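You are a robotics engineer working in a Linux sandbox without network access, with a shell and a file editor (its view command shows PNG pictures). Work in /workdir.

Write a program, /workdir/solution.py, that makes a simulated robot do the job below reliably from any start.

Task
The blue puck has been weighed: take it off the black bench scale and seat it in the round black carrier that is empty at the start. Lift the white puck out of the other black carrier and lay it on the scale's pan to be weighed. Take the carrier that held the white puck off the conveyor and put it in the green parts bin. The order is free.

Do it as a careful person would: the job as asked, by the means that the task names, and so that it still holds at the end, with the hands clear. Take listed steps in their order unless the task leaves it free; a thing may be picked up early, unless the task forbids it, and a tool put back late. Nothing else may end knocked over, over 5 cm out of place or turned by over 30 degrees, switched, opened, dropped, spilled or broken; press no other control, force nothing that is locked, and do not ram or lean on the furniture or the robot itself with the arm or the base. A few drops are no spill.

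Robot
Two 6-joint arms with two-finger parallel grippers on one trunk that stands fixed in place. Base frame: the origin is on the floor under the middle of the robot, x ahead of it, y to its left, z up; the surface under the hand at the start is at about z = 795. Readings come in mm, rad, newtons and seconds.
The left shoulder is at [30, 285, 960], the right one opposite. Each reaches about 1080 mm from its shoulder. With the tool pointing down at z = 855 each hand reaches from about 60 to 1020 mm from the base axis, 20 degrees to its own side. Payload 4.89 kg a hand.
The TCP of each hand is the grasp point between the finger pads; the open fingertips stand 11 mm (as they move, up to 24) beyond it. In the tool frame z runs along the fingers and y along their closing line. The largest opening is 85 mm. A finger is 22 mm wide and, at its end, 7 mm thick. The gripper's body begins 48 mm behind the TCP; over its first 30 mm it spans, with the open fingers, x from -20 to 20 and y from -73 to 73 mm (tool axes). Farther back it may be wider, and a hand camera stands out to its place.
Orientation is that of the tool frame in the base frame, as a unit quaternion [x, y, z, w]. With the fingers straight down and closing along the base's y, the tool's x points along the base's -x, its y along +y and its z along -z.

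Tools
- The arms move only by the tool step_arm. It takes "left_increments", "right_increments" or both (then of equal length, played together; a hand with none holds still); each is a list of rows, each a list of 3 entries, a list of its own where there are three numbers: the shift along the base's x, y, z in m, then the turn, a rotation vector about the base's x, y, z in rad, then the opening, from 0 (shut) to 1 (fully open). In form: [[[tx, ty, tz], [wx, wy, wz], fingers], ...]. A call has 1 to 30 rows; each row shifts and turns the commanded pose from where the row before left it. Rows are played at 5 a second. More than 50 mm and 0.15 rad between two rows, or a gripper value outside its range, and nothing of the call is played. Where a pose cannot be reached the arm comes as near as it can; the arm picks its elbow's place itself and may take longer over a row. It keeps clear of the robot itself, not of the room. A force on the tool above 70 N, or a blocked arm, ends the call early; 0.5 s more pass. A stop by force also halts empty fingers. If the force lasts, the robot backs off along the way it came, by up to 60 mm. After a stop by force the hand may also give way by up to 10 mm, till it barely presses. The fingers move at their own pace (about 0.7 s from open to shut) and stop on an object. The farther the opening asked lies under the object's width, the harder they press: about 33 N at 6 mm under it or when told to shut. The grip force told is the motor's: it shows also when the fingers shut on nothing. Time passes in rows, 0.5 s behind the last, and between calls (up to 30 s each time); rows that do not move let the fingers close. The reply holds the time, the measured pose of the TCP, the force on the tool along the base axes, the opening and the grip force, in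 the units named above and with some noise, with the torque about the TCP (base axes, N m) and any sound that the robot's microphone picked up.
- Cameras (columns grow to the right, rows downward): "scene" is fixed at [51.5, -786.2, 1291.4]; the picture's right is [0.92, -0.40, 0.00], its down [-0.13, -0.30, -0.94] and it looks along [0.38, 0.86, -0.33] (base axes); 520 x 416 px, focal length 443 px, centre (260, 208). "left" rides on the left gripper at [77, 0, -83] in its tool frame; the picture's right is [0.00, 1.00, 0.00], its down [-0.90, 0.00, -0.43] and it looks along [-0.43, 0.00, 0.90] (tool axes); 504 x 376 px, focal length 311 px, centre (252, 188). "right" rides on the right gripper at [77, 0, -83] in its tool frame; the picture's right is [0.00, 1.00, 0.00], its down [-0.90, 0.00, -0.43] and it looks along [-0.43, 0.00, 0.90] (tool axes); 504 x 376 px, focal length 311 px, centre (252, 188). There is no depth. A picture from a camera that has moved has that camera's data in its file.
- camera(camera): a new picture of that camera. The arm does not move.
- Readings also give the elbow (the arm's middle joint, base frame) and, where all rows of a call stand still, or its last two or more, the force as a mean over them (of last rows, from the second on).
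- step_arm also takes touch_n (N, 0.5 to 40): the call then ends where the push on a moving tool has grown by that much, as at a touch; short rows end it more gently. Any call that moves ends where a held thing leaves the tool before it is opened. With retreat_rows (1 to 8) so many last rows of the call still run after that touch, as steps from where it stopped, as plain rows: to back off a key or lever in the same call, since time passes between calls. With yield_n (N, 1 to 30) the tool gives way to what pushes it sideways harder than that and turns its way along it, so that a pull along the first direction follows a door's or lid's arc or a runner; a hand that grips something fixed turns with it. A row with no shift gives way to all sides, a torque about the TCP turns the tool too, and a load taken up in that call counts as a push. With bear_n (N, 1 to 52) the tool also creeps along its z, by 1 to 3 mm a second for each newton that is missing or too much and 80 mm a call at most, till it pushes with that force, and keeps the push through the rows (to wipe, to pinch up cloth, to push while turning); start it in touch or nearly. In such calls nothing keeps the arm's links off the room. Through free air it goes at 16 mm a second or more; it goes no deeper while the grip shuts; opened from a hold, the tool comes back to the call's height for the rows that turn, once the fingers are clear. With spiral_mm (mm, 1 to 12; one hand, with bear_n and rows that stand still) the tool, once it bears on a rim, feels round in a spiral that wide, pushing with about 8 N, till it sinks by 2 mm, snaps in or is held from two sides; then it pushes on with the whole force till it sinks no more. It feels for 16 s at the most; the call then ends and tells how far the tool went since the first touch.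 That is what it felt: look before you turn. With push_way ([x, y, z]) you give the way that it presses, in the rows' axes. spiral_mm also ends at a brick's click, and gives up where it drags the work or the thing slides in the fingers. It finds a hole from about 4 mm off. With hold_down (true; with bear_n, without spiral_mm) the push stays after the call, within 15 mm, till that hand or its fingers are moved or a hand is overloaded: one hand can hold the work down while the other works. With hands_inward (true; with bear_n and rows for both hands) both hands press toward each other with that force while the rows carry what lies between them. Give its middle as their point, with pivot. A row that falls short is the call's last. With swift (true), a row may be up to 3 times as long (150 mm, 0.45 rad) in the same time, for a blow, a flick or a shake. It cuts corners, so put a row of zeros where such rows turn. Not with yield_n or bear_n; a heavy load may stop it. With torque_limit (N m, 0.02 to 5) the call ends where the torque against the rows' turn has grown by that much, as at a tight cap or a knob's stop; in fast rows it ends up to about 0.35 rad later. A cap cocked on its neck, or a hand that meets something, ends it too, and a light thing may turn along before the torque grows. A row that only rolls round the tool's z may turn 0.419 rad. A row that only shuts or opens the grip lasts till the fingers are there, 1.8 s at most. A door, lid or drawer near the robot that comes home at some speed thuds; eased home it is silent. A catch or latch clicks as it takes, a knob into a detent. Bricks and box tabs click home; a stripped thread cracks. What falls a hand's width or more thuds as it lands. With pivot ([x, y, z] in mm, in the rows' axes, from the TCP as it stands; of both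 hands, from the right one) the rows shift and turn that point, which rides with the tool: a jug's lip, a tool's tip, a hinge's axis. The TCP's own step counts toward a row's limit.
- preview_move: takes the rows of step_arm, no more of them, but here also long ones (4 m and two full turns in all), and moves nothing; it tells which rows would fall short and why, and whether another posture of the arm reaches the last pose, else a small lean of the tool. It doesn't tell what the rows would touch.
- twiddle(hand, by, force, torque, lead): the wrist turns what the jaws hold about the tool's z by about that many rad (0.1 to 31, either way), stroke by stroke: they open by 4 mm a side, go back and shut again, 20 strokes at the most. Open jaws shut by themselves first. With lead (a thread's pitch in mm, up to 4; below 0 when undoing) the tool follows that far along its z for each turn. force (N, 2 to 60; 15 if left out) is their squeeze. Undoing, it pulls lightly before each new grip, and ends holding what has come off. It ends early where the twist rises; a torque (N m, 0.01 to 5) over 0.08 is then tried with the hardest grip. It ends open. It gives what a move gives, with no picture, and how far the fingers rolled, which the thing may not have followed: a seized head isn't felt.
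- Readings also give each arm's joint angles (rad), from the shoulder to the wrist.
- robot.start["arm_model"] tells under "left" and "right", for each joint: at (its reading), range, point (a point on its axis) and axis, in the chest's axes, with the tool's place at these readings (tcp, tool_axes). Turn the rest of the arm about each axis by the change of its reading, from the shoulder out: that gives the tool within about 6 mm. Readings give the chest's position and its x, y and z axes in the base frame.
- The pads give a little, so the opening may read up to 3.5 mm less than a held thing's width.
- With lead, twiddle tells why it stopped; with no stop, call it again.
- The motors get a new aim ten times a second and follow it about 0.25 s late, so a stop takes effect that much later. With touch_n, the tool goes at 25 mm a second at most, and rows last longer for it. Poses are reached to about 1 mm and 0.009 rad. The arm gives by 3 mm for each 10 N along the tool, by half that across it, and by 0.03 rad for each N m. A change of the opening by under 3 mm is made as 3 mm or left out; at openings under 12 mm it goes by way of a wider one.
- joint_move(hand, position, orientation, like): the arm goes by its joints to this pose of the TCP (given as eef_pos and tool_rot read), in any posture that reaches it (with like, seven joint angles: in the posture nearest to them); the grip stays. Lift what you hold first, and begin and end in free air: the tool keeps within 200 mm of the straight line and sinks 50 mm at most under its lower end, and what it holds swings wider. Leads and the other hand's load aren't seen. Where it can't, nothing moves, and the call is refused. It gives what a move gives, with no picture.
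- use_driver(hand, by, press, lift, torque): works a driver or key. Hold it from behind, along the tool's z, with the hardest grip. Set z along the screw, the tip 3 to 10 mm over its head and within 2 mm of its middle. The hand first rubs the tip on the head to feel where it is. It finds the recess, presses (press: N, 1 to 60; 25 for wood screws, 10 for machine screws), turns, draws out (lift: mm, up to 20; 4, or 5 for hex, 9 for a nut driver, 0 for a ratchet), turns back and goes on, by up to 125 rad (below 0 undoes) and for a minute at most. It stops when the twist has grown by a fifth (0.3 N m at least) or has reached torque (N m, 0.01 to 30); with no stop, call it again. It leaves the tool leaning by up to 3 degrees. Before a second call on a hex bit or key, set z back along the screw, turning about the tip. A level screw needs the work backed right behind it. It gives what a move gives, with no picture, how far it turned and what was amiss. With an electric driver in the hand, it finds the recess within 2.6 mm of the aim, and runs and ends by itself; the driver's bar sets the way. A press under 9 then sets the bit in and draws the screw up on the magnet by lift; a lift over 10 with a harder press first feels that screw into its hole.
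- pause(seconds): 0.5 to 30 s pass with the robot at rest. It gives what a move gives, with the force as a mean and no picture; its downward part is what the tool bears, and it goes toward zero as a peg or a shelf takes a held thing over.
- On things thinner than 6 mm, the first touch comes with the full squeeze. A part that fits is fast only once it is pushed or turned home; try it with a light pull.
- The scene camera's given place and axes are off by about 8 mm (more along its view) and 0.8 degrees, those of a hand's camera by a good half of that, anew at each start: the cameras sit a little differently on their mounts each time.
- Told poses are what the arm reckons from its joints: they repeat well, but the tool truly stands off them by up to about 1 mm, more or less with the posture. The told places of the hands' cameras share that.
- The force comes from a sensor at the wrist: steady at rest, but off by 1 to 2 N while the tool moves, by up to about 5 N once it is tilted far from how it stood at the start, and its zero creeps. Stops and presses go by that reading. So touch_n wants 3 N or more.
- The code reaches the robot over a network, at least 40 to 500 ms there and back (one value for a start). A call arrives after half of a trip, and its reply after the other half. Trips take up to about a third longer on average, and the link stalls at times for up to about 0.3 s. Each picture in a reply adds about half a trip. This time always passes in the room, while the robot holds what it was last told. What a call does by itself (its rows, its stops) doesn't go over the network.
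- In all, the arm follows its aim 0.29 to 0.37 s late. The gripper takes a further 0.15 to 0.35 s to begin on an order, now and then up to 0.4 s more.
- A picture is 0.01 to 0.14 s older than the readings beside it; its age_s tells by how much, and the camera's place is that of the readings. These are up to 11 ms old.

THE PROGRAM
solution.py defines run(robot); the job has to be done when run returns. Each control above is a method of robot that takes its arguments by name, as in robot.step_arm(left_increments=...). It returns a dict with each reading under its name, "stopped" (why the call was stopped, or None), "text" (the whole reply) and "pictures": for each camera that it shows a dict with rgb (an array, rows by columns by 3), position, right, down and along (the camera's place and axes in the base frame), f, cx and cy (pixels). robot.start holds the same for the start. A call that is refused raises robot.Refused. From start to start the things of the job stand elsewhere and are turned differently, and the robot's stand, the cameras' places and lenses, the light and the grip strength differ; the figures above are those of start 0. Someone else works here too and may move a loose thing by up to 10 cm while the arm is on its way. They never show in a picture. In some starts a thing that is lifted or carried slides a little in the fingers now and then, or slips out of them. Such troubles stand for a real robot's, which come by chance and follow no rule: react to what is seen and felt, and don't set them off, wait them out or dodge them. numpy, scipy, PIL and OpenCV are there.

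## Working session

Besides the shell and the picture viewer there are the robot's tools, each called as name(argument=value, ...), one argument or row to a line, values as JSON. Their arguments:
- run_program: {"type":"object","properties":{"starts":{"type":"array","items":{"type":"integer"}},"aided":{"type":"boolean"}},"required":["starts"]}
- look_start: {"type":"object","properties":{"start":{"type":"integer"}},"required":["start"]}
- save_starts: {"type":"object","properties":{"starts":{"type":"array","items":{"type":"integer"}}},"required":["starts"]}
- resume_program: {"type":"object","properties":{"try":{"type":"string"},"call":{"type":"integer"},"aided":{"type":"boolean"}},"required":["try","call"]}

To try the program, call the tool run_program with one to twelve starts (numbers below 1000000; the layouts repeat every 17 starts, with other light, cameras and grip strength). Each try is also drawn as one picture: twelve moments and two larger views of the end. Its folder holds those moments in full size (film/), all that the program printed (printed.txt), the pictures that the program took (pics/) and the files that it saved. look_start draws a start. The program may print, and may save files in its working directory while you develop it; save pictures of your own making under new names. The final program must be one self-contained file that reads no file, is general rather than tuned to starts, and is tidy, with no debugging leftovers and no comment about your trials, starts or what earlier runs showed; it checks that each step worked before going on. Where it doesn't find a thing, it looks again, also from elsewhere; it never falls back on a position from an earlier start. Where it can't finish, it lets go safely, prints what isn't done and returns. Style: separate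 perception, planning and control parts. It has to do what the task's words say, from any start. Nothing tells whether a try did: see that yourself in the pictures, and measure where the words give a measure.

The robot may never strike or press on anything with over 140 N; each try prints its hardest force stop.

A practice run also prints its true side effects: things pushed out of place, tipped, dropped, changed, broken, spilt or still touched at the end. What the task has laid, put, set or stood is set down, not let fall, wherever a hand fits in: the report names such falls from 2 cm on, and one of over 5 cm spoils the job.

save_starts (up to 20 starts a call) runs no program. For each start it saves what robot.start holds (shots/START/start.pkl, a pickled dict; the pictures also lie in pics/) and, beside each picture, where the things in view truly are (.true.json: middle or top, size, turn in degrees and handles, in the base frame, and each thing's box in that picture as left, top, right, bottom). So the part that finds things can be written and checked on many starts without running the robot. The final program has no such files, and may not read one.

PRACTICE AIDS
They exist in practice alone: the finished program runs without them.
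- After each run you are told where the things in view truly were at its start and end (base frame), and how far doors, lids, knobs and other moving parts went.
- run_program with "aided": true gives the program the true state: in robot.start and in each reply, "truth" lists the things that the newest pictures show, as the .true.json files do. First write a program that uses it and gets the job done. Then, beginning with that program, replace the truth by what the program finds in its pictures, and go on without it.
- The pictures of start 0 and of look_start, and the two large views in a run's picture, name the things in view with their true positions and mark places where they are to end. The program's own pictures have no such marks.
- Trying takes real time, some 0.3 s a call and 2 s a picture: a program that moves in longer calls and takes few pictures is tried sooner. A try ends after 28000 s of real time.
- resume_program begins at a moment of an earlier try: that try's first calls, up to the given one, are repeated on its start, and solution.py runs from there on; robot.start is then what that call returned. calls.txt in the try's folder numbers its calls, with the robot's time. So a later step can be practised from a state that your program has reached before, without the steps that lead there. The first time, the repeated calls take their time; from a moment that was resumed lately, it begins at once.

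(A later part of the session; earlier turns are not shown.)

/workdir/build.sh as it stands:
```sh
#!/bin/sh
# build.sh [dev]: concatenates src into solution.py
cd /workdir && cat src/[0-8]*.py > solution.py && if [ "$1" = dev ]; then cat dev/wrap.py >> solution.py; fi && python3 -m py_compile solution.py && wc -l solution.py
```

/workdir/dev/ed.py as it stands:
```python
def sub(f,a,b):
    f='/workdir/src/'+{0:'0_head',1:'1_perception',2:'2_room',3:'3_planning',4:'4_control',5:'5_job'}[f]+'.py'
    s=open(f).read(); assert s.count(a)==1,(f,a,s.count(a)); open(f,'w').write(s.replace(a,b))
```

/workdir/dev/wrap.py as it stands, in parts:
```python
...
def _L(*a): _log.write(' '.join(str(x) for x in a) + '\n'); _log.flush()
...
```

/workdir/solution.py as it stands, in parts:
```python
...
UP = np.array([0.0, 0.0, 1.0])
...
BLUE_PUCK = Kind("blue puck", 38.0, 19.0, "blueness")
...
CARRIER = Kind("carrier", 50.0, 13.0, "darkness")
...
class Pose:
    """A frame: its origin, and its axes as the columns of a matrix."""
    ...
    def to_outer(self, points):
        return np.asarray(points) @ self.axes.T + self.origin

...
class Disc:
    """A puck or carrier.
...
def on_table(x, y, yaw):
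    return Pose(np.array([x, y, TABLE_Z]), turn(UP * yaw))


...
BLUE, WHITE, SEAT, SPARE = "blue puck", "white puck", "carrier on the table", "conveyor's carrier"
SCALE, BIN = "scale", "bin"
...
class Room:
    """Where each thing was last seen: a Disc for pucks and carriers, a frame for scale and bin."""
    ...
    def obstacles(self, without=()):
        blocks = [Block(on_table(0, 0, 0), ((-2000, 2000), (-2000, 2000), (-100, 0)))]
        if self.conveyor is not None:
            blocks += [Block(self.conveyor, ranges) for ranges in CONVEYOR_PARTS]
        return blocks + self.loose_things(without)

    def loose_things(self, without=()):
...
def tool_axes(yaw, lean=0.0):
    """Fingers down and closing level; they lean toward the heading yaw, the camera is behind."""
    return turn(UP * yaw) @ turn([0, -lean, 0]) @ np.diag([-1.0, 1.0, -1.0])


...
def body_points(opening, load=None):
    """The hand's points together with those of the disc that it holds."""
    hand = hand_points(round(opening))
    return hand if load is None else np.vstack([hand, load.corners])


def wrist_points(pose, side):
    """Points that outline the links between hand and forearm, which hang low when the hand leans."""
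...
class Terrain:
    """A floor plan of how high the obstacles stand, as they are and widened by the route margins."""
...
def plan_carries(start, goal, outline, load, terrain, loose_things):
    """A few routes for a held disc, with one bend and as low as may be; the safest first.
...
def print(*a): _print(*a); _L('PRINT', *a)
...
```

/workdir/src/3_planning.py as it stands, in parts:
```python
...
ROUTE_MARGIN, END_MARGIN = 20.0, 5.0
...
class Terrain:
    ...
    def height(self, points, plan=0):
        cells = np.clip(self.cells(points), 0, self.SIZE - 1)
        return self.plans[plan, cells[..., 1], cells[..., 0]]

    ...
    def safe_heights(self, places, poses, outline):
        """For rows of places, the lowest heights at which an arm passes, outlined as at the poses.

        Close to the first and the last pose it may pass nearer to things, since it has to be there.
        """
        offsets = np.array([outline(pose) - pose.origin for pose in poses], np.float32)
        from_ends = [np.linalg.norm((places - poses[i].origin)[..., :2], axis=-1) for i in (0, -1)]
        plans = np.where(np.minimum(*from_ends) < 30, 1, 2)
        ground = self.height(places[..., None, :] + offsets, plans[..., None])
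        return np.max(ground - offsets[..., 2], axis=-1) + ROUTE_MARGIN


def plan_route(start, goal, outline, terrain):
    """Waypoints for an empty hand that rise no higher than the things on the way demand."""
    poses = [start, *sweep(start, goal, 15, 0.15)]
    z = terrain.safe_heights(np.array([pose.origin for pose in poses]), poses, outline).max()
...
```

resume_program(
  try="042_start109",
  call=146,
  aided=true,
)

```text
start 109: the program ran to its end; ended at 390 s after 123 calls; force stops 0; side effects: none; picture: runs/061_start109/film.png
truly, at the start (base frame, mm): puck middle [538.0, -35.0, 822.0], turned -90.0 degrees; carrier top [484.0, -203.0, 803.0], turned 0.0 degrees; puck middle [846.0, 214.0, 963.0], turned -90.0 degrees; bench scale pan top [538.0, -35.0, 813.0], turned -90.0 degrees; puck carrier middle [846.0, 214.0, 952.0], turned -90.0 degrees; good bin top [395.0, 380.0, 799.0], turned -2.0 degrees; parts bin middle [395.0, 380.0, 857.0], turned -2.0 degrees; start button middle [739.0, -255.0, 874.0], slid to -0.0 (shut 0.0, open 4.0); puck carrier middle [484.0, -203.0, 801.0], turned 0.0 degrees; bench scale tare button middle [434.0, -90.0, 814.0], slid to -0.0 (shut 0.0, open 2.0); stop button middle [739.0, -317.0, 874.0], slid to -0.0 (shut 0.0, open 4.0); bench scale middle [520.0, -35.0, 804.0], turned -90.0 degrees; reset button middle [739.0, -379.0, 874.0], slid to -0.0 (shut 0.0, open 4.0); direction switch middle [840.0, -270.0, 881.0], turned to -30.0 degrees (shut -30.0, open 30.0)
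truly, at the end (base frame, mm): puck middle [484.0, -203.0, 812.0], turned -86.0 degrees; carrier top [484.0, -203.0, 803.0], turned 0.0 degrees; puck middle [540.0, -36.0, 822.0], turned -87.0 degrees; bench scale pan top [538.0, -35.0, 813.0], turned -90.0 degrees; puck carrier middle [403.0, 381.0, 805.0], turned -22.0 degrees; good bin top [394.0, 380.0, 799.0], turned -2.0 degrees; start button middle [739.0, -255.0, 874.0], slid to -0.0 (shut 0.0, open 4.0); parts bin middle [394.0, 380.0, 857.0], turned -2.0 degrees; puck carrier middle [484.0, -203.0, 801.0], turned 0.0 degrees
truly, parts that move: start button slides from 0 (shut) to 4 (open) mm: -0 at the start, -0 to -0 on the way, -0 at the end; bench scale tare button slides from 0 (shut) to 2 (open) mm: -0 at the start, -0 to -0 on the way, -0 at the end; stop button slides from 0 (shut) to 4 (open) mm: -0 at the start, -0 to -0 on the way, -0 at the end; reset button slides from 0 (shut) to 4 (open) mm: -0 at the start, -0 to -0 on the way, -0 at the end; direction switch turns from -30 (shut) to 30 (open) degrees: -30 at the start, -30 to -30 on the way, -30 at the end; jog button slides from 0 (shut) to 4 (open) mm: -0 at the start, -0 to -0 on the way, -0 at the end; read button slides from 0 (shut) to 4 (open) mm: -0 at the start, -0 to -0 on the way, -0 at the end; camera hold switch turns from -30 (shut) to 30 (open) degrees: -30 at the start, -30 to -30 on the way, -30 at the end
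Setback: the fingers met something on their way down to the conveyor's carrier.
[]
```

```bash
cd /workdir; rm -rf dev/src_v8b; cp -r src dev/src_v8b; ./build.sh dev; cat dev/wrap.py
```

```text
1834 solution.py


# ---- development wrapper ----
import pickle as _pk, time as _tm, traceback as _tb, sys as _sys
_log = open('log.txt', 'w')
def _L(*a): _log.write(' '.join(str(x) for x in a) + '\n'); _log.flush()
_print = print
def print(*a): _print(*a); _L('PRINT', *a)
def _r(x, n=0): return np.round(x, n).tolist() if n else np.round(x).astype(int).tolist()
def _d(t):
    if t is None: return None
    if isinstance(t, Disc): return f'{_r(t.centre,1)} tilt {np.degrees(t.tilt):.0f} sup {t.support:.2f}'
    return f'{_r(t.origin,1)} yaw {np.degrees(t.yaw):.1f}'
class _Proxy:
    def __init__(s, r): s._r = r; s.start = r.start; s.Refused = r.Refused; s.n = 0; s.calls = 0; s.truth = []; s.t = 0
    def resumed(s):
        s.start = dict(s._r.pause(seconds=0.5)); s.start['pictures'] = {h: s._r.camera(camera=h)['pictures'][h] for h in ('left', 'right')}; return s
    def __getattr__(s, name):
        f = getattr(s._r, name)
        def g(**k):
            s.calls += 1
            try: rep = f(**k)
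            except Exception as e: _L(s.calls, name, 'EXC', e); raise
            s.t = rep.get('time', s.t)
            h = 'left' if 'left_increments' in k else 'right'
            if name == 'camera':
                s.truth = rep.get('truth', [])
            elif name == 'preview_move':
                if 'every row is in reach' not in rep['text']: _L(s.calls, 'preview', h, rep['text'][:150].replace('\n', ' '))
            elif name == 'step_arm':
                for h in ('left', 'right'):
                    if h + '_increments' not in k: continue
                    R = Rotation.from_quat(rep[h + '_tool_rot']).as_matrix()
                    _L(s.calls, f't{s.t}', h, len(k[h + '_increments']), {a: b for a, b in k.items() if 'incr' not in a} or '', rep[h + '_eef_pos'], 'yaw', _r(np.degrees(tool_yaw(Pose(0, R)))), 'tip', _r(np.degrees(np.arccos(min(1, -R[2, 2])))), 'F', rep[h + '_wrist_force'], 'o', rep[h + '_opening'], (rep['stopped'] or '')[:80])
            elif k.get('seconds') != 0.5: _L(s.calls, name, k, (rep.get('stopped') or '')[:80])
            return rep
        return g
_look = Arm.look
def _look2(s):
    v = _look(s); P = s.robot
    _pk.dump(dict(picture=v.picture, tool=(v.tool.origin, v.tool.axes), mount=(s.mount.origin, s.mount.axes), opening=v.opening, truth=P.truth, hand=s.name, hidden=np.packbits(v.hidden)), open(f'v{P.n:03d}.pkl', 'wb'))
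    _L(P.calls, 'PIC', P.n, s.name, _r(s.pose.origin, 1), ('held ' + _d(s.load)) if s.load is not None else '', '|', ' '.join(f"{t['name'].replace('puck carrier','K').replace('parts bin','bin').replace('bench scale','S')}{_r(t.get('centre', t.get('top')))}{t.get('tilt') or ''}" for t in P.truth if t['name'] in ('puck', 'puck carrier', 'carrier', 'parts bin', 'bench scale')))
    P.n += 1
    return v
Arm.look = _look2
_spot = Room.spot
def _spot2(s, v, name):
    t = _tm.process_time(); ok = _spot(s, v, name); _L('   spot', name, _d(s.things[name]) if ok else None, f'{_tm.process_time()-t:.1f}s'); return ok
Room.spot = _spot2
_run = run
def run(robot):
    try: _run(_Proxy(robot))
    except Exception: print(_tb.format_exc()[-900:])
```

run_program(
  starts=[112,113,114,115,116,117,118,119,120,121,122,123],
  aided=false,
)

```text
start 112: the program ran to its end; ended at 248 s after 169 calls; force stops 0; side effects: none; picture: runs/062_start112/film.png
truly, at the start (base frame, mm): puck middle [538.0, -135.0, 822.0], turned -90.0 degrees; carrier top [458.0, -299.0, 803.0], turned -67.0 degrees; puck middle [846.0, 114.0, 963.0], turned -90.0 degrees; bench scale pan top [538.0, -135.0, 813.0], turned -90.0 degrees; puck carrier middle [846.0, 114.0, 952.0], turned -90.0 degrees; good bin top [356.0, 312.0, 799.0], turned -134.0 degrees; start button middle [739.0, -355.0, 874.0], slid to -0.0 (shut 0.0, open 4.0); puck carrier middle [458.0, -299.0, 801.0], turned -67.0 degrees; bench scale tare button middle [434.0, -190.0, 814.0], slid to -0.0 (shut 0.0, open 2.0); parts bin middle [356.0, 312.0, 857.0], turned -134.0 degrees; stop button middle [739.0, -417.0, 874.0], slid to -0.0 (shut 0.0, open 4.0); bench scale middle [520.0, -135.0,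 804.0], turned -90.0 degrees; reset button middle [739.0, -479.0, 874.0], slid to -0.0 (shut 0.0, open 4.0); direction switch middle [840.0, -370.0, 881.0], turned to -30.0 degrees (shut -30.0, open 30.0)
truly, at the end (base frame, mm): puck middle [458.0, -299.0, 812.0], turned -90.0 degrees; carrier top [458.0, -299.0, 803.0], turned -67.0 degrees; puck middle [542.0, -133.0, 822.0], turned -90.0 degrees; bench scale pan top [538.0, -135.0, 813.0], turned -90.0 degrees; puck carrier middle [361.0, 313.0, 805.0], turned 3.0 degrees; good bin top [356.0, 312.0, 799.0], turned -134.0 degrees; start button middle [739.0, -355.0, 874.0], slid to -0.0 (shut 0.0, open 4.0); parts bin middle [356.0, 312.0, 857.0], turned -134.0 degrees; puck carrier middle [458.0, -299.0, 801.0], turned -67.0 degrees
truly, parts that move: start button slides from 0 (shut) to 4 (open) mm: -0 at the start, -0 to -0 on the way, -0 at the end; bench scale tare button slides from 0 (shut) to 2 (open) mm: -0 at the start, -0 to -0 on the way, -0 at the end; stop button slides from 0 (shut) to 4 (open) mm: -0 at the start, -0 to -0 on the way, -0 at the end; reset button slides from 0 (shut) to 4 (open) mm: -0 at the start, -0 to -0 on the way, -0 at the end; direction switch turns from -30 (shut) to 30 (open) degrees: -30 at the start, -30 to -30 on the way, -30 at the end; read button slides from 0 (shut) to 4 (open) mm: -0 at the start, -0 to -0 on the way, -0 at the end; camera hold switch turns from -30 (shut) to 30 (open) degrees: -30 at the start, -30 to -30 on the way, -30 at the end; speed dial turns from -60 (shut) to 60 (open) degrees: 0 at the start, 0 to 0 on the way, 0 at the end
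All three steps are done.

start 113: the program ran to its end; ended at 208 s after 167 calls; force stops 0; side effects: none; picture: runs/062_start113/film.png
truly, at the start (base frame, mm): puck middle [488.0, -135.0, 822.0], turned -90.0 degrees; carrier top [504.0, -310.0, 803.0], turned 121.0 degrees; puck middle [796.0, 114.0, 963.0], turned -90.0 degrees; bench scale pan top [488.0, -135.0, 813.0], turned -90.0 degrees; puck carrier middle [796.0, 114.0, 952.0], turned -90.0 degrees; good bin top [411.0, 295.0, 799.0], turned 46.0 degrees; start button middle [689.0, -355.0, 874.0], slid to -0.0 (shut 0.0, open 4.0); puck carrier middle [504.0, -310.0, 801.0], turned 121.0 degrees; bench scale tare button middle [384.0, -190.0, 814.0], slid to -0.0 (shut 0.0, open 2.0); stop button middle [689.0, -417.0, 874.0], slid to -0.0 (shut 0.0, open 4.0); bench scale middle [470.0, -135.0, 804.0], turned -90.0 degrees; parts bin middle [411.0, 295.0, 857.0], turned 46.0 degrees; reset button middle [689.0, -479.0, 874.0], slid to -0.0 (shut 0.0, open 4.0); direction switch middle [790.0, -370.0, 881.0], turned to -30.0 degrees (shut -30.0, open 30.0); jog button middle [689.0, -541.0, 874.0], slid to -0.0 (shut 0.0, open 4.0)
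truly, at the end (base frame, mm): puck middle [503.0, -310.0, 812.0], turned -90.0 degrees; carrier top [504.0, -310.0, 803.0], turned 121.0 degrees; puck middle [489.0, -135.0, 822.0], turned -90.0 degrees; bench scale pan top [488.0, -135.0, 813.0], turned -90.0 degrees; puck carrier middle [427.0, 291.0, 805.0], turned -103.0 degrees; good bin top [411.0, 295.0, 799.0], turned 46.0 degrees; parts bin middle [411.0, 295.0, 857.0], turned 46.0 degrees; stop button middle [689.0, -417.0, 874.0], slid to -0.0 (shut 0.0, open 4.0); reset button middle [689.0, -479.0, 874.0], slid to -0.0 (shut 0.0, open 4.0); start button middle [689.0, -355.0, 874.0], slid to -0.0 (shut 0.0, open 4.0); jog button middle [689.0, -541.0, 874.0], slid to -0.0 (shut 0.0, open 4.0); puck carrier middle [504.0, -310.0, 801.0], turned 121.0 degrees; read button middle [689.0, -603.0, 874.0], slid to -0.0 (shut 0.0, open 4.0)
truly, parts that move: start button slides from 0 (shut) to 4 (open) mm: -0 at the start, -0 to -0 on the way, -0 at the end; bench scale tare button slides from 0 (shut) to 2 (open) mm: -0 at the start, -0 to -0 on the way, -0 at the end; stop button slides from 0 (shut) to 4 (open) mm: -0 at the start, -0 to -0 on the way, -0 at the end; reset button slides from 0 (shut) to 4 (open) mm: -0 at the start, -0 to -0 on the way, -0 at the end; direction switch turns from -30 (shut) to 30 (open) degrees: -30 at the start, -30 to -30 on the way, -30 at the end; jog button slides from 0 (shut) to 4 (open) mm: -0 at the start, -0 to -0 on the way, -0 at the end; read button slides from 0 (shut) to 4 (open) mm: -0 at the start, -0 to -0 on the way, -0 at the end; camera hold switch turns from -30 (shut) to 30 (open) degrees: -30 at the start, -30 to -30 on the way, -30 at the end
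Setback: the white puck slipped out of the fingers.
All three steps are done.

start 114: the program did not end by itself; ended at 52 s after 47 calls; force stops 0; side effects: blue puck is still touched; picture: runs/062_start114/film.png
truly, at the start (base frame, mm): puck middle [588.0, -135.0, 822.0], turned -90.0 degrees; carrier top [504.0, -365.0, 803.0], turned -120.0 degrees; puck middle [896.0, 114.0, 963.0], turned -90.0 degrees; bench scale pan top [588.0, -135.0, 813.0], turned -90.0 degrees; puck carrier middle [896.0, 114.0, 952.0], turned -90.0 degrees; good bin top [428.0, 137.0, 799.0], turned -125.0 degrees; parts bin middle [428.0, 137.0, 857.0], turned -125.0 degrees; bench scale tare button middle [484.0, -190.0, 814.0], slid to -0.0 (shut 0.0, open 2.0); bench scale middle [570.0, -135.0, 804.0], turned -90.0 degrees; puck carrier middle [504.0, -365.0, 801.0], turned -120.0 degrees; start button middle [789.0, -355.0, 874.0], slid to -0.0 (shut 0.0, open 4.0)
truly, at the end (base frame, mm): puck middle [523.0, -119.0, 836.0], turned -95.0 degrees; carrier top [504.0, -365.0, 803.0], turned -120.0 degrees; puck middle [896.0, 114.0, 963.0], turned -90.0 degrees; bench scale pan top [588.0, -135.0, 813.0], turned -90.0 degrees; puck carrier middle [896.0, 114.0, 952.0], turned -90.0 degrees; bench scale middle [570.0, -135.0, 804.0], turned -90.0 degrees; bench scale tare button middle [484.0, -190.0, 814.0], slid to -0.0 (shut 0.0, open 2.0); puck carrier middle [504.0, -365.0, 801.0], turned -120.0 degrees; parts bin middle [428.0, 137.0, 857.0], turned -125.0 degrees; start button middle [789.0, -355.0, 874.0], slid to -0.0 (shut 0.0, open 4.0); stop button middle [789.0, -417.0, 874.0], slid to -0.0 (shut 0.0, open 4.0); direction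 switch middle [890.0, -370.0, 881.0], turned to -30.0 degrees (shut -30.0, open 30.0); reset button middle [789.0, -479.0, 874.0], slid to -0.0 (shut 0.0, open 4.0)
truly, parts that move: bench scale tare button slides from 0 (shut) to 2 (open) mm: -0 at the start, -0 to -0 on the way, -0 at the end; start button slides from 0 (shut) to 4 (open) mm: -0 at the start, -0 to -0 on the way, -0 at the end; stop button slides from 0 (shut) to 4 (open) mm: -0 at the start, -0 to -0 on the way, -0 at the end; reset button slides from 0 (shut) to 4 (open) mm: -0 at the start, -0 to -0 on the way, -0 at the end; direction switch turns from -30 (shut) to 30 (open) degrees: -30 at the start, -30 to -30 on the way, -30 at the end; camera hold switch turns from -30 (shut) to 30 (open) degrees: -30 at the start, -30 to -30 on the way, -30 at the end

start 115: the program ran to its end; ended at 199 s after 156 calls; force stops 0; side effects: none; picture: runs/062_start115/film.png
truly, at the start (base frame, mm): puck middle [588.0, -35.0, 822.0], turned -90.0 degrees; carrier top [640.0, -208.0, 803.0], turned -153.0 degrees; puck middle [896.0, 214.0, 963.0], turned -90.0 degrees; bench scale pan top [588.0, -35.0, 813.0], turned -90.0 degrees; puck carrier middle [896.0, 214.0, 952.0], turned -90.0 degrees; good bin top [500.0, 422.0, 799.0], turned -72.0 degrees; bench scale tare button middle [484.0, -90.0, 814.0], slid to -0.0 (shut 0.0, open 2.0); puck carrier middle [640.0, -208.0, 801.0], turned -153.0 degrees; parts bin middle [500.0, 422.0, 857.0], turned -72.0 degrees; bench scale middle [570.0, -35.0, 804.0], turned -90.0 degrees; start button middle [789.0, -255.0, 874.0], slid to -0.0 (shut 0.0, open 4.0); stop button middle [789.0, -317.0, 874.0], slid to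 -0.0 (shut 0.0, open 4.0)
truly, at the end (base frame, mm): puck middle [640.0, -209.0, 812.0], turned -88.0 degrees; carrier top [640.0, -208.0, 803.0], turned -153.0 degrees; puck middle [590.0, -34.0, 822.0], turned -90.0 degrees; bench scale pan top [588.0, -35.0, 813.0], turned -90.0 degrees; puck carrier middle [471.0, 418.0, 805.0], turned -40.0 degrees; good bin top [500.0, 422.0, 799.0], turned -72.0 degrees; stop button middle [789.0, -317.0, 874.0], slid to -0.0 (shut 0.0, open 4.0); parts bin middle [500.0, 422.0, 857.0], turned -72.0 degrees; start button middle [789.0, -255.0, 874.0], slid to -0.0 (shut 0.0, open 4.0); puck carrier middle [640.0, -208.0, 801.0], turned -153.0 degrees
truly, parts that move: bench scale tare button slides from 0 (shut) to 2 (open) mm: -0 at the start, -0 to -0 on the way, -0 at the end; start button slides from 0 (shut) to 4 (open) mm: -0 at the start, -0 to -0 on the way, -0 at the end; stop button slides from 0 (shut) to 4 (open) mm: -0 at the start, -0 to -0 on the way, -0 at the end; reset button slides from 0 (shut) to 4 (open) mm: -0 at the start, -0 to -0 on the way, -0 at the end; jog button slides from 0 (shut) to 4 (open) mm: -0 at the start, -0 to -0 on the way, -0 at the end; direction switch turns from -30 (shut) to 30 (open) degrees: -30 at the start, -30 to -30 on the way, -30 at the end
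All three steps are done.

start 116: the program ran to its end; ended at 228 s after 180 calls; force stops 0; side effects: none; picture: runs/062_start116/film.png
truly, at the start (base frame, mm): puck middle [588.0, -85.0, 822.0], turned -90.0 degrees; carrier top [605.0, -278.0, 803.0], turned 99.0 degrees; puck middle [896.0, 164.0, 963.0], turned -90.0 degrees; bench scale pan top [588.0, -85.0, 813.0], turned -90.0 degrees; puck carrier middle [896.0, 164.0, 952.0], turned -90.0 degrees; good bin top [537.0, 370.0, 799.0], turned 21.0 degrees; bench scale tare button middle [484.0, -140.0, 814.0], slid to -0.0 (shut 0.0, open 2.0); puck carrier middle [605.0, -278.0, 801.0], turned 99.0 degrees; bench scale middle [570.0, -85.0, 804.0], turned -90.0 degrees; start button middle [789.0, -305.0, 874.0], slid to -0.0 (shut 0.0, open 4.0)
truly, at the end (base frame, mm): puck middle [605.0, -279.0, 812.0], turned -90.0 degrees; carrier top [605.0, -278.0, 803.0], turned 99.0 degrees; puck middle [587.0, -88.0, 822.0], turned -85.0 degrees; bench scale pan top [588.0, -85.0, 813.0], turned -90.0 degrees; puck carrier middle [542.0, 369.0, 805.0], turned -86.0 degrees; good bin top [537.0, 370.0, 799.0], turned 21.0 degrees; stop button middle [789.0, -367.0, 874.0], slid to -0.0 (shut 0.0, open 4.0); parts bin middle [537.0, 370.0, 857.0], turned 21.0 degrees; start button middle [789.0, -305.0, 874.0], slid to -0.0 (shut 0.0, open 4.0); puck carrier middle [605.0, -278.0, 801.0], turned 99.0 degrees
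truly, parts that move: bench scale tare button slides from 0 (shut) to 2 (open) mm: -0 at the start, -0 to -0 on the way, -0 at the end; start button slides from 0 (shut) to 4 (open) mm: -0 at the start, -0 to -0 on the way, -0 at the end; stop button slides from 0 (shut) to 4 (open) mm: -0 at the start, -0 to -0 on the way, -0 at the end; reset button slides from 0 (shut) to 4 (open) mm: -0 at the start, -0 to -0 on the way, -0 at the end; direction switch turns from -30 (shut) to 30 (open) degrees: -30 at the start, -30 to -30 on the way, -30 at the end; camera hold switch turns from -30 (shut) to 30 (open) degrees: -30 at the start, -30 to -30 on the way, -30 at the end; zero button slides from 0 (shut) to 4 (open) mm: -0 at the start, -0 to -0 on the way, -0 at the end; jog button slides from 0 (shut) to 4 (open) mm: -0 at the start, -0 to -0 on the way, -0 at the end
Setback: the conveyor's carrier slipped out of the fingers.
All three steps are done.

start 117: the program ran to its end; ended at 196 s after 158 calls; force stops 0; side effects: none; picture: runs/062_start117/film.png
truly, at the start (base frame, mm): puck middle [588.0, -135.0, 822.0], turned -90.0 degrees; carrier top [370.0, -190.0, 803.0], turned -78.0 degrees; puck middle [896.0, 114.0, 963.0], turned -90.0 degrees; bench scale pan top [588.0, -135.0, 813.0], turned -90.0 degrees; puck carrier middle [896.0, 114.0, 952.0], turned -90.0 degrees; good bin top [414.0, 150.0, 799.0], turned 106.0 degrees; parts bin middle [414.0, 150.0, 857.0], turned 106.0 degrees; bench scale tare button middle [484.0, -190.0, 814.0], slid to -0.0 (shut 0.0, open 2.0); bench scale middle [570.0, -135.0, 804.0], turned -90.0 degrees; puck carrier middle [370.0, -190.0, 801.0], turned -78.0 degrees; start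 button middle [789.0, -355.0, 874.0], slid to -0.0 (shut 0.0, open 4.0)
truly, at the end (base frame, mm): puck middle [370.0, -190.0, 812.0], turned -90.0 degrees; carrier top [370.0, -190.0, 803.0], turned -78.0 degrees; puck middle [589.0, -136.0, 822.0], turned -90.0 degrees; bench scale pan top [588.0, -135.0, 813.0], turned -90.0 degrees; puck carrier middle [412.0, 144.0, 805.0], turned -104.0 degrees; good bin top [414.0, 150.0, 799.0], turned 106.0 degrees; parts bin middle [414.0, 150.0, 857.0], turned 106.0 degrees; start button middle [789.0, -355.0, 874.0], slid to -0.0 (shut 0.0, open 4.0)
truly, parts that move: bench scale tare button slides from 0 (shut) to 2 (open) mm: -0 at the start, -0 to -0 on the way, -0 at the end; start button slides from 0 (shut) to 4 (open) mm: -0 at the start, -0 to -0 on the way, -0 at the end; stop button slides from 0 (shut) to 4 (open) mm: -0 at the start, -0 to -0 on the way, -0 at the end
All three steps are done.

start 118: the program did not end by itself; ended at 94 s after 74 calls; force stops 0; side effects: puck is still touched; picture: runs/062_start118/film.png
truly, at the start (base frame, mm): puck middle [488.0, -135.0, 822.0], turned -90.0 degrees; carrier top [423.0, -389.0, 803.0], turned 54.0 degrees; puck middle [796.0, 114.0, 963.0], turned -90.0 degrees; bench scale pan top [488.0, -135.0, 813.0], turned -90.0 degrees; puck carrier middle [796.0, 114.0, 952.0], turned -90.0 degrees; good bin top [304.0, 110.0, 799.0], turned -143.0 degrees; start button middle [689.0, -355.0, 874.0], slid to -0.0 (shut 0.0, open 4.0); puck carrier middle [423.0, -389.0, 801.0], turned 54.0 degrees; bench scale tare button middle [384.0, -190.0, 814.0], slid to -0.0 (shut 0.0, open 2.0); stop button middle [689.0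, -417.0, 874.0], slid to -0.0 (shut 0.0, open 4.0); bench scale middle [470.0, -135.0, 804.0], turned -90.0 degrees; reset button middle [689.0, -479.0, 874.0], slid to -0.0 (shut 0.0, open 4.0); parts bin middle [304.0, 110.0, 857.0], turned -143.0 degrees; direction switch middle [790.0, -370.0, 881.0], turned to -30.0 degrees (shut -30.0, open 30.0)
truly, at the end (base frame, mm): puck middle [423.0, -388.0, 812.0], turned -87.0 degrees; carrier top [423.0, -389.0, 803.0], turned 54.0 degrees; puck middle [796.0, 114.0, 982.0], turned -90.0 degrees; bench scale pan top [488.0, -135.0, 813.0], turned -90.0 degrees; puck carrier middle [796.0, 114.0, 952.0], turned -90.0 degrees; stop button middle [689.0, -417.0, 874.0], slid to -0.0 (shut 0.0, open 4.0); reset button middle [689.0, -479.0, 874.0], slid to -0.0 (shut 0.0, open 4.0); start button middle [689.0, -355.0, 874.0], slid to -0.0 (shut 0.0, open 4.0); puck carrier middle [423.0, -389.0, 801.0], turned 54.0 degrees
truly, parts that move: start button slides from 0 (shut) to 4 (open) mm: -0 at the start, -0 to -0 on the way, -0 at the end; bench scale tare button slides from 0 (shut) to 2 (open) mm: -0 at the start, -0 to -0 on the way, -0 at the end; stop button slides from 0 (shut) to 4 (open) mm: -0 at the start, -0 to -0 on the way, -0 at the end; reset button slides from 0 (shut) to 4 (open) mm: -0 at the start, -0 to -0 on the way, -0 at the end; direction switch turns from -30 (shut) to 30 (open) degrees: -30 at the start, -30 to -30 on the way, -30 at the end; jog button slides from 0 (shut) to 4 (open) mm: -0 at the start, -0 to -0 on the way, -0 at the end; read button slides from 0 (shut) to 4 (open) mm: -0 at the start, -0 to -0 on the way, -0 at the end; camera hold switch turns from -30 (shut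) to 30 (open) degrees: -30 at the start, -30 to -30 on the way, -30 at the end

start 119: the program ran to its end; ended at 196 s after 152 calls; force stops 0; side effects: none; picture: runs/062_start119/film.png
truly, at the start (base frame, mm): puck middle [488.0, -135.0, 822.0], turned -90.0 degrees; carrier top [266.0, -159.0, 803.0], turned 57.0 degrees; puck middle [796.0, 114.0, 963.0], turned -90.0 degrees; bench scale pan top [488.0, -135.0, 813.0], turned -90.0 degrees; puck carrier middle [796.0, 114.0, 952.0], turned -90.0 degrees; good bin top [332.0, 181.0, 799.0], turned -175.0 degrees; bench scale middle [470.0, -135.0, 804.0], turned -90.0 degrees; start button middle [689.0, -355.0, 874.0], slid to -0.0 (shut 0.0, open 4.0); bench scale tare button middle [384.0, -190.0, 814.0], slid to -0.0 (shut 0.0, open 2.0); stop button middle [689.0, -417.0, 874.0], slid to -0.0 (shut 0.0, open 4.0); direction switch middle [790.0, -370.0, 881.0], turned to -30.0 degrees (shut -30.0, open 30.0); parts bin middle [332.0, 181.0, 857.0], turned -175.0 degrees; reset button middle [689.0, -479.0, 874.0], slid to -0.0 (shut 0.0, open 4.0); puck carrier middle [266.0, -159.0, 801.0], turned 57.0 degrees
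truly, at the end (base frame, mm): puck middle [265.0, -159.0, 812.0], turned -90.0 degrees; carrier top [266.0, -159.0, 803.0], turned 57.0 degrees; puck middle [487.0, -133.0, 822.0], turned -90.0 degrees; bench scale pan top [488.0, -135.0, 813.0], turned -90.0 degrees; puck carrier middle [338.0, 193.0, 805.0], turned -27.0 degrees; good bin top [332.0, 181.0, 799.0], turned -175.0 degrees; parts bin middle [332.0, 181.0, 857.0], turned -175.0 degrees; start button middle [689.0, -355.0, 874.0], slid to -0.0 (shut 0.0, open 4.0)
truly, parts that move: start button slides from 0 (shut) to 4 (open) mm: -0 at the start, -0 to -0 on the way, -0 at the end; bench scale tare button slides from 0 (shut) to 2 (open) mm: -0 at the start, -0 to -0 on the way, -0 at the end; stop button slides from 0 (shut) to 4 (open) mm: -0 at the start, -0 to -0 on the way, -0 at the end; direction switch turns from -30 (shut) to 30 (open) degrees: -30 at the start, -30 to -30 on the way, -30 at the end; reset button slides from 0 (shut) to 4 (open) mm: -0 at the start, -0 to -0 on the way, -0 at the end; read button slides from 0 (shut) to 4 (open) mm: -0 at the start, -0 to -0 on the way, -0 at the end
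All three steps are done.

start 120: the program ran to its end; ended at 199 s after 152 calls; force stops 0; side effects: none; picture: runs/062_start120/film.png
truly, at the start (base frame, mm): puck middle [538.0, -35.0, 822.0], turned -90.0 degrees; carrier top [451.0, -211.0, 803.0], turned -15.0 degrees; puck middle [846.0, 214.0, 963.0], turned -90.0 degrees; bench scale pan top [538.0, -35.0, 813.0], turned -90.0 degrees; puck carrier middle [846.0, 214.0, 952.0], turned -90.0 degrees; good bin top [486.0, 321.0, 799.0], turned -37.0 degrees; parts bin middle [486.0, 321.0, 857.0], turned -37.0 degrees; bench scale tare button middle [434.0, -90.0, 814.0], slid to -0.0 (shut 0.0, open 2.0); puck carrier middle [451.0, -211.0, 801.0], turned -15.0 degrees; bench scale middle [520.0, -35.0, 804.0], turned -90.0 degrees
truly, at the end (base frame, mm): puck middle [450.0, -211.0, 812.0], turned -90.0 degrees; carrier top [451.0, -211.0, 803.0], turned -15.0 degrees; puck middle [536.0, -36.0, 822.0], turned -90.0 degrees; bench scale pan top [538.0, -35.0, 813.0], turned -90.0 degrees; puck carrier middle [468.0, 294.0, 805.0], turned 174.0 degrees; good bin top [486.0, 321.0, 799.0], turned -37.0 degrees; parts bin middle [486.0, 321.0, 857.0], turned -37.0 degrees; stop button middle [739.0, -317.0, 874.0], slid to -0.0 (shut 0.0, open 4.0); start button middle [739.0, -255.0, 874.0], slid to -0.0 (shut 0.0, open 4.0); puck carrier middle [451.0, -211.0, 801.0], turned -15.0 degrees
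truly, parts that move: bench scale tare button slides from 0 (shut) to 2 (open) mm: -0 at the start, -0 to -0 on the way, -0 at the end; stop button slides from 0 (shut) to 4 (open) mm: -0 at the start, -0 to -0 on the way, -0 at the end; reset button slides from 0 (shut) to 4 (open) mm: -0 at the start, -0 to -0 on the way, -0 at the end; start button slides from 0 (shut) to 4 (open) mm: -0 at the start, -0 to -0 on the way, -0 at the end; direction switch turns from -30 (shut) to 30 (open) degrees: -30 at the start, -30 to -30 on the way, -30 at the end; camera hold switch turns from -30 (shut) to 30 (open) degrees: -30 at the start, -30 to -30 on the way, -30 at the end
All three steps are done.

start 121: the program ran to its end; ended at 242 s after 152 calls; force stops 0; side effects: none; picture: runs/062_start121/film.png
truly, at the start (base frame, mm): puck middle [538.0, -135.0, 822.0], turned -90.0 degrees; carrier top [617.0, -356.0, 803.0], turned 138.0 degrees; puck middle [846.0, 114.0, 963.0], turned -90.0 degrees; bench scale pan top [538.0, -135.0, 813.0], turned -90.0 degrees; puck carrier middle [846.0, 114.0, 952.0], turned -90.0 degrees; good bin top [435.0, 261.0, 799.0], turned 18.0 degrees; bench scale tare button middle [434.0, -190.0, 814.0], slid to -0.0 (shut 0.0, open 2.0); parts bin middle [435.0, 261.0, 857.0], turned 18.0 degrees; bench scale middle [520.0, -135.0, 804.0], turned -90.0 degrees; start button middle [739.0, -355.0, 874.0], slid to -0.0 (shut 0.0, open 4.0); puck carrier middle [617.0, -356.0, 801.0], turned 138.0 degrees; stop button middle [739.0, -417.0, 874.0], slid to -0.0 (shut 0.0, open 4.0); reset button middle [739.0, -479.0, 874.0], slid to -0.0 (shut 0.0, open 4.0); direction switch middle [840.0,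 -370.0, 881.0], turned to -30.0 degrees (shut -30.0, open 30.0)
truly, at the end (base frame, mm): puck middle [617.0, -356.0, 812.0], turned -90.0 degrees; carrier top [617.0, -356.0, 803.0], turned 138.0 degrees; puck middle [539.0, -138.0, 822.0], turned -85.0 degrees; bench scale pan top [538.0, -135.0, 813.0], turned -90.0 degrees; puck carrier middle [439.0, 275.0, 805.0], turned -12.0 degrees; good bin top [435.0, 261.0, 799.0], turned 18.0 degrees; parts bin middle [435.0, 261.0, 857.0], turned 18.0 degrees; stop button middle [739.0, -417.0, 874.0], slid to -0.0 (shut 0.0, open 4.0); reset button middle [739.0, -479.0, 874.0], slid to -0.0 (shut 0.0, open 4.0); start button middle [739.0, -355.0, 874.0], slid to -0.0 (shut 0.0, open 4.0); jog button middle [739.0, -541.0, 874.0], slid to -0.0 (shut 0.0, open 4.0); puck carrier middle [617.0, -356.0, 801.0], turned 138.0 degrees; read button middle [739.0, -603.0, 874.0], slid to -0.0 (shut 0.0, open 4.0)
truly, parts that move: bench scale tare button slides from 0 (shut) to 2 (open) mm: -0 at the start, -0 to -0 on the way, -0 at the end; start button slides from 0 (shut) to 4 (open) mm: -0 at the start, -0 to -0 on the way, -0 at the end; stop button slides from 0 (shut) to 4 (open) mm: -0 at the start, -0 to -0 on the way, -0 at the end; reset button slides from 0 (shut) to 4 (open) mm: -0 at the start, -0 to -0 on the way, -0 at the end; direction switch turns from -30 (shut) to 30 (open) degrees: -30 at the start, -30 to -30 on the way, -30 at the end; jog button slides from 0 (shut) to 4 (open) mm: -0 at the start, -0 to -0 on the way, -0 at the end; read button slides from 0 (shut) to 4 (open) mm: -0 at the start, -0 to -0 on the way, -0 at the end; camera hold switch turns from -30 (shut) to 30 (open)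 degrees: -30 at the start, -30 to -30 on the way, -30 at the end
All three steps are done.

start 122: the program ran to its end; ended at 202 s after 152 calls; force stops 0; side effects: none; picture: runs/062_start122/film.png
truly, at the start (base frame, mm): puck middle [538.0, -85.0, 822.0], turned -90.0 degrees; carrier top [483.0, -320.0, 803.0], turned -7.0 degrees; puck middle [846.0, 164.0, 963.0], turned -90.0 degrees; bench scale pan top [538.0, -85.0, 813.0], turned -90.0 degrees; puck carrier middle [846.0, 164.0, 952.0], turned -90.0 degrees; good bin top [488.0, 154.0, 799.0], turned -163.0 degrees; parts bin middle [488.0, 154.0, 857.0], turned -163.0 degrees; start button middle [739.0, -305.0, 874.0], slid to -0.0 (shut 0.0, open 4.0); puck carrier middle [483.0, -320.0, 801.0], turned -7.0 degrees; bench scale tare button middle [434.0, -140.0, 814.0], slid to -0.0 (shut 0.0, open 2.0); stop button middle [739.0, -367.0, 874.0], slid to -0.0 (shut 0.0, open 4.0); bench scale middle [520.0, -85.0, 804.0], turned -90.0 degrees
truly, at the end (base frame, mm): puck middle [483.0, -320.0, 812.0], turned -90.0 degrees; carrier top [483.0, -320.0, 803.0], turned -7.0 degrees; puck middle [540.0, -81.0, 822.0], turned -90.0 degrees; bench scale pan top [538.0, -85.0, 813.0], turned -90.0 degrees; puck carrier middle [507.0, 130.0, 805.0], turned -132.0 degrees; good bin top [488.0, 154.0, 799.0], turned -163.0 degrees; parts bin middle [488.0, 154.0, 857.0], turned -163.0 degrees; stop button middle [739.0, -367.0, 874.0], slid to -0.0 (shut 0.0, open 4.0); reset button middle [739.0, -429.0, 874.0], slid to -0.0 (shut 0.0, open 4.0); start button middle [739.0, -305.0, 874.0], slid to -0.0 (shut 0.0, open 4.0); puck carrier middle [483.0, -320.0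, 801.0], turned -7.0 degrees
truly, parts that move: start button slides from 0 (shut) to 4 (open) mm: -0 at the start, -0 to -0 on the way, -0 at the end; bench scale tare button slides from 0 (shut) to 2 (open) mm: -0 at the start, -0 to -0 on the way, -0 at the end; stop button slides from 0 (shut) to 4 (open) mm: -0 at the start, -0 to -0 on the way, -0 at the end; reset button slides from 0 (shut) to 4 (open) mm: -0 at the start, -0 to -0 on the way, -0 at the end; direction switch turns from -30 (shut) to 30 (open) degrees: -30 at the start, -30 to -30 on the way, -30 at the end; camera hold switch turns from -30 (shut) to 30 (open) degrees: -30 at the start, -30 to -30 on the way, -30 at the end; zero button slides from 0 (shut) to 4 (open) mm: -0 at the start, -0 to -0 on the way, -0 at the end
All three steps are done.

start 123: the program ran to its end; ended at 182 s after 152 calls; force stops 0; side effects: none; picture: runs/062_start123/film.png
truly, at the start (base frame, mm): puck middle [538.0, -35.0, 822.0], turned -90.0 degrees; carrier top [428.0, -229.0, 803.0], turned 11.0 degrees; puck middle [846.0, 214.0, 963.0], turned -90.0 degrees; bench scale pan top [538.0, -35.0, 813.0], turned -90.0 degrees; puck carrier middle [846.0, 214.0, 952.0], turned -90.0 degrees; good bin top [465.0, 367.0, 799.0], turned 145.0 degrees; parts bin middle [465.0, 367.0, 857.0], turned 145.0 degrees; bench scale tare button middle [434.0, -90.0, 814.0], slid to -0.0 (shut 0.0, open 2.0); puck carrier middle [428.0, -229.0, 801.0], turned 11.0 degrees; bench scale middle [520.0, -35.0, 804.0], turned -90.0 degrees
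truly, at the end (base frame, mm): puck middle [428.0, -230.0, 812.0], turned -90.0 degrees; carrier top [428.0, -229.0, 803.0], turned 11.0 degrees; puck middle [539.0, -31.0, 822.0], turned -90.0 degrees; bench scale pan top [538.0, -35.0, 813.0], turned -90.0 degrees; puck carrier middle [469.0, 362.0, 805.0], turned -66.0 degrees; good bin top [465.0, 367.0, 799.0], turned 145.0 degrees; parts bin middle [465.0, 367.0, 857.0], turned 145.0 degrees; start button middle [739.0, -255.0, 874.0], slid to -0.0 (shut 0.0, open 4.0); puck carrier middle [428.0, -229.0, 801.0], turned 11.0 degrees
truly, parts that move: bench scale tare button slides from 0 (shut) to 2 (open) mm: -0 at the start, -0 to -0 on the way, -0 at the end; stop button slides from 0 (shut) to 4 (open) mm: -0 at the start, -0 to -0 on the way, -0 at the end; reset button slides from 0 (shut) to 4 (open) mm: -0 at the start, -0 to -0 on the way, -0 at the end; start button slides from 0 (shut) to 4 (open) mm: -0 at the start, -0 to -0 on the way, -0 at the end; direction switch turns from -30 (shut) to 30 (open) degrees: -30 at the start, -30 to -30 on the way, -30 at the end; camera hold switch turns from -30 (shut) to 30 (open) degrees: -30 at the start, -30 to -30 on the way, -30 at the end; speed dial turns from -60 (shut) to 60 (open) degrees: 0 at the start, 0 to 0 on the way, 0 at the end
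All three steps are done.
```

```bash
cd /workdir; for s in 114 118; do echo == $s; ls -la --time-style=full-iso runs/062_start$s | head -40; cat runs/062_start$s/printed.txt; tail -12 runs/062_start$s/log.txt | cut -c1-260; tail -5 runs/062_start$s/calls.txt | cut -c1-200; done
```

```text
== 114
total 6520
drwxr-xr-x   4 agent agent    4096 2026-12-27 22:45:49.913549024 +0000 .
drwxr-xr-x 179 agent agent    4096 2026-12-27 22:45:22.073550274 +0000 ..
-rw-r--r--   1 agent agent     888 1970-01-01 00:00:00.000000000 +0000 calls.txt
drwxr-xr-x   2 agent agent    4096 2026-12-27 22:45:49.901549024 +0000 film
-rw-r--r--   1 agent agent 1213869 1970-01-01 00:00:00.000000000 +0000 film.png
-rw-r--r--   1 agent agent    2770 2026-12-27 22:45:19.561550387 +0000 log.txt
drwxr-xr-x   2 agent agent    4096 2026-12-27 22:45:09.195723272 +0000 pics
-rw-r--r--   1 agent agent       0 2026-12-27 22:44:03.067317343 +0000 printed.txt
-rw-r--r--   1 agent agent   87556 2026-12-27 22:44:02.548362381 +0000 solution.py
-rw-r--r--   1 agent agent  593156 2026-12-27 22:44:08.972982343 +0000 v000.pkl
-rw-r--r--   1 agent agent  593155 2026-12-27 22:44:21.668108970 +0000 v001.pkl
-rw-r--r--   1 agent agent  593155 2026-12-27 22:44:26.432881597 +0000 v002.pkl
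-rw-r--r--   1 agent agent  593155 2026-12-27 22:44:33.337136317 +0000 v003.pkl
-rw-r--r--   1 agent agent  593155 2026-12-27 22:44:40.523881516 +0000 v004.pkl
-rw-r--r--   1 agent agent  593156 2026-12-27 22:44:51.907638777 +0000 v005.pkl
-rw-r--r--   1 agent agent  593156 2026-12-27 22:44:57.386603944 +0000 v006.pkl
-rw-r--r--   1 agent agent  593156 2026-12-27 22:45:03.096387620 +0000 v007.pkl
-rw-r--r--   1 agent agent  593156 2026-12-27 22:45:09.210802406 +0000 v008.pkl
35 PIC 6 right [617.1, -140.2, 918.7]  | 
   spot blue puck [587.6, -135.5, 822.7] tilt 0 sup 1.00 0.0s
37 t39.6 right 2  [587.6, -136.1, 867.6] yaw 0 tip 0 F [-0.3, -0.2, 0.3] o 85.3 
39 PIC 7 right [587.8, -136.1, 867.9]  | 
   spot blue puck [523.7, -119.7, 821.7] tilt 0 sup 1.00 0.2s
41 t43.1 right 2  [523.7, -119.3, 867.5] yaw 0 tip 0 F [0.2, -0.2, 0.4] o 85.3 
43 PIC 8 right [523.9, -119.3, 867.3]  | 
   spot blue puck [523.9, -119.9, 822.1] tilt 0 sup 0.93 0.0s
44 t45.6 right 1  [523.1, -120.0, 866.8] yaw 0 tip 0 F [0.1, -0.1, -0.1] o 85.3 
45 t48.7 right 12 {'touch_n': 4.0} [524.6, -119.7, 833.2] yaw 0 tip 0 F [-0.5, -0.4, 0.1] o 85.3 
46 t50.7 right 1  [524.8, -119.8, 833.6] yaw 0 tip 0 F [-0.4, -0.7, 0.5] o 76.0 
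47 t51.8 right 2  [524.5, -119.7, 853.5] yaw 0 tip 0 F [0.0, -0.5, -1.1] o 75.7 
43 44.5 s camera
44 45.6 s step_arm
45 48.7 s step_arm
46 50.7 s step_arm
47 51.8 s step_arm
== 118
total 9100
drwxr-xr-x   4 agent agent    4096 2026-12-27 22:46:48.773546380 +0000 .
drwxr-xr-x 179 agent agent    4096 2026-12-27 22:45:22.073550274 +0000 ..
-rw-r--r--   1 agent agent    1401 1970-01-01 00:00:00.000000000 +0000 calls.txt
drwxr-xr-x   2 agent agent    4096 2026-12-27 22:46:48.749546381 +0000 film
-rw-r--r--   1 agent agent 1477179 1970-01-01 00:00:00.000000000 +0000 film.png
-rw-r--r--   1 agent agent    4503 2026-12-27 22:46:23.725547505 +0000 log.txt
drwxr-xr-x   2 agent agent    4096 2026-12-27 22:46:14.204794873 +0000 pics
-rw-r--r--   1 agent agent       0 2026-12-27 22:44:02.057553867 +0000 printed.txt
-rw-r--r--   1 agent agent   87556 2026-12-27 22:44:01.519515653 +0000 solution.py
-rw-r--r--   1 agent agent  593156 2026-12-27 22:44:07.754126636 +0000 v000.pkl
-rw-r--r--   1 agent agent  593155 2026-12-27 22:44:20.583325111 +0000 v001.pkl
-rw-r--r--   1 agent agent  593155 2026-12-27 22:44:26.643722991 +0000 v002.pkl
-rw-r--r--   1 agent agent  593155 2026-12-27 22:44:35.141592894 +0000 v003.pkl
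-rw-r--r--   1 agent agent  593155 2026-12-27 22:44:43.891667645 +0000 v004.pkl
-rw-r--r--   1 agent agent  593156 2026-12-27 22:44:57.067457543 +0000 v005.pkl
-rw-r--r--   1 agent agent  593156 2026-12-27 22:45:02.392064616 +0000 v006.pkl
-rw-r--r--   1 agent agent  593156 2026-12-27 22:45:07.628375343 +0000 v007.pkl
-rw-r--r--   1 agent agent  593156 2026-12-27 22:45:38.270561337 +0000 v008.pkl
-rw-r--r--   1 agent agent  593156 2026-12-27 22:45:54.075910808 +0000 v009.pkl
-rw-r--r--   1 agent agent  593156 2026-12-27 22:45:58.205548651 +0000 v010.pkl
-rw-r--r--   1 agent agent  593155 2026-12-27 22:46:09.060392581 +0000 v011.pkl
-rw-r--r--   1 agent agent  593155 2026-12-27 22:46:14.216393584 +0000 v012.pkl
61 t76.4 right 14  [473.2, -435.3, 1206.2] yaw 90 tip 28 F [-1.7, -1.0, -2.8] o 85.1 
62 preview left left hand would fall short: row 3, 4, 5 (row 3: joint 3 at its end (1 is at the shoulder); short by 5.0 mm and 0.017 rad; no clear posture reaches the
64 t80.5 left 14  [753.1, 109.6, 1168.6] yaw 0 tip 12 F [-0.4, 0.1, -0.6] o 85.1 
66 PIC 11 left [753.3, 109.9, 1168.8]  | 
   spot white puck [796.2, 113.5, 962.4] tilt 0 sup 1.00 0.0s
68 t84.5 left 4  [796.2, 114.1, 1007.8] yaw 0 tip 0 F [-0.4, 0.3, 0.5] o 85.1 
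70 PIC 12 left [795.9, 113.6, 1007.6]  | 
   spot white puck [796.4, 113.9, 961.8] tilt 0 sup 1.00 0.0s
71 t87.1 left 1  [796.7, 114.1, 1007.6] yaw 0 tip 0 F [-1.0, 0.0, 0.3] o 85.1 
72 t90.3 left 12 {'touch_n': 4.0} [796.7, 114.0, 973.1] yaw 0 tip 0 F [-0.7, 0.1, 0.7] o 85.1 
73 t92.7 left 1  [796.7, 114.0, 973.5] yaw 0 tip 0 F [-0.7, 0.5, 3.2] o 76.0 
74 t94.0 left 2  [796.6, 114.0, 992.7] yaw 0 tip 0 F [0.0, 0.2, -1.4] o 76.0 
70 85.9 s camera
71 87.1 s step_arm
72 90.3 s step_arm
73 92.7 s step_arm
74 94.0 s step_arm
```

```bash
cd /workdir; free -m; nproc; cat /sys/fs/cgroup/memory.max /sys/fs/cgroup/memory.peak /sys/fs/cgroup/memory.events 2>/dev/null; dmesg 2>/dev/null | tail -5; ./build.sh; cat > dev/t20.py <<'E'
import sys, time, tracemalloc, resource; sys.path.insert(0,'/workdir')
from solution import *
room=Room(); room.conveyor=on_table(896,114,0)
room.things[BIN]=on_table(428,137,1); room.things[SCALE]=on_table(570,-135,0)
room.things[SEAT]=Disc(CARRIER,np.array([504,-365,801.5]),UP)
load=Disc(BLUE_PUCK,np.array([0,0,11.]),-UP)
start=Pose(np.array([524.5,-119.7,853.5]),tool_axes(0)); goal=Pose(np.array([504,-365,857.]),tool_axes(0))
def outline(p): return np.vstack([p.to_outer(body_points(76,load)), wrist_points(p,-1)])
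print(outline(start).shape)
T=Terrain(room.obstacles())
tracemalloc.start(); t=time.process_time()
r=plan_carries(start,goal,outline,load,T,room.loose_things())
print('cpu',time.process_time()-t,'peak MB',tracemalloc.get_traced_memory()[1]/1e6, 'rss',resource.getrusage(resource.RUSAGE_SELF).ru_maxrss/1e3)
print([[np.round(p.origin).tolist() for p in x] for x in r])
E
python3 dev/t20.py
```

```text
               total        used        free      shared  buff/cache   available
Mem:            3984         341        3533          13         332        3642
Swap:              0           0           0
2
1781 solution.py
(2292, 3)
cpu 2.097633023 peak MB 1190.964109 rss 1271.656
[[[514.0, -332.0, 854.0], [505.0, -363.0, 854.0], [505.0, -363.0, 857.0], [504.0, -365.0, 857.0]], [[484.0, -332.0, 854.0], [503.0, -363.0, 854.0], [503.0, -363.0, 857.0], [504.0, -365.0, 857.0]], [[514.0, -242.0, 854.0], [505.0, -359.0, 854.0], [505.0, -359.0, 857.0], [504.0, -365.0, 857.0]]]
```

```bash
cd /workdir/dev; cat > /tmp/e.py <<'E'
from ed import sub
sub(3, '''        offsets = np.array([outline(pose) - pose.origin for pose in poses], np.float32)
        from_ends = [np.linalg.norm((places - poses[i].origin)[..., :2], axis=-1) for i in (0, -1)]
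        plans = np.where(np.minimum(*from_ends) < 30, 1, 2)
        ground = self.height(places[..., None, :] + offsets, plans[..., None])
        return np.max(ground - offsets[..., 2], axis=-1) + ROUTE_MARGIN
''', '''        from_ends = [np.linalg.norm((places - poses[i].origin)[..., :2], axis=-1) for i in (0, -1)]
        plans = np.where(np.minimum(*from_ends) < 30, 1, 2)
        heights = np.empty(plans.shape)
        for i, pose in enumerate(poses):
            offsets = outline(pose) - pose.origin
            ground = self.height(places[..., i, None, :2] + offsets[:, :2], plans[..., i, None])
            heights[..., i] = np.max(ground - offsets[:, 2], axis=-1)
        return heights + ROUTE_MARGIN
''')
E
PYTHONPATH=. python3 /tmp/e.py; cd ..; ./build.sh; python3 dev/t20.py
python3 - <<'E'
p='/workdir/dev/wrap.py'; s=open(p).read()
s=s.replace("    except Exception: print(_tb.format_exc()[-900:])\n","    except Exception: print(_tb.format_exc()[-900:])\n    import resource; _L('MAXRSS', resource.getrusage(resource.RUSAGE_SELF).ru_maxrss // 1000, 'cpu', _tm.process_time())\n")
open(p,'w').write(s)
E
```

```text
1784 solution.py
(2292, 3)
cpu 1.107153079 peak MB 27.597526 rss 136.176
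[[[514.0, -332.0, 854.0], [505.0, -363.0, 854.0], [505.0, -363.0, 857.0], [504.0, -365.0, 857.0]], [[484.0, -332.0, 854.0], [503.0, -363.0, 854.0], [503.0, -363.0, 857.0], [504.0, -365.0, 857.0]], [[514.0, -242.0, 854.0], [505.0, -359.0, 854.0], [505.0, -359.0, 857.0], [504.0, -365.0, 857.0]]]
```

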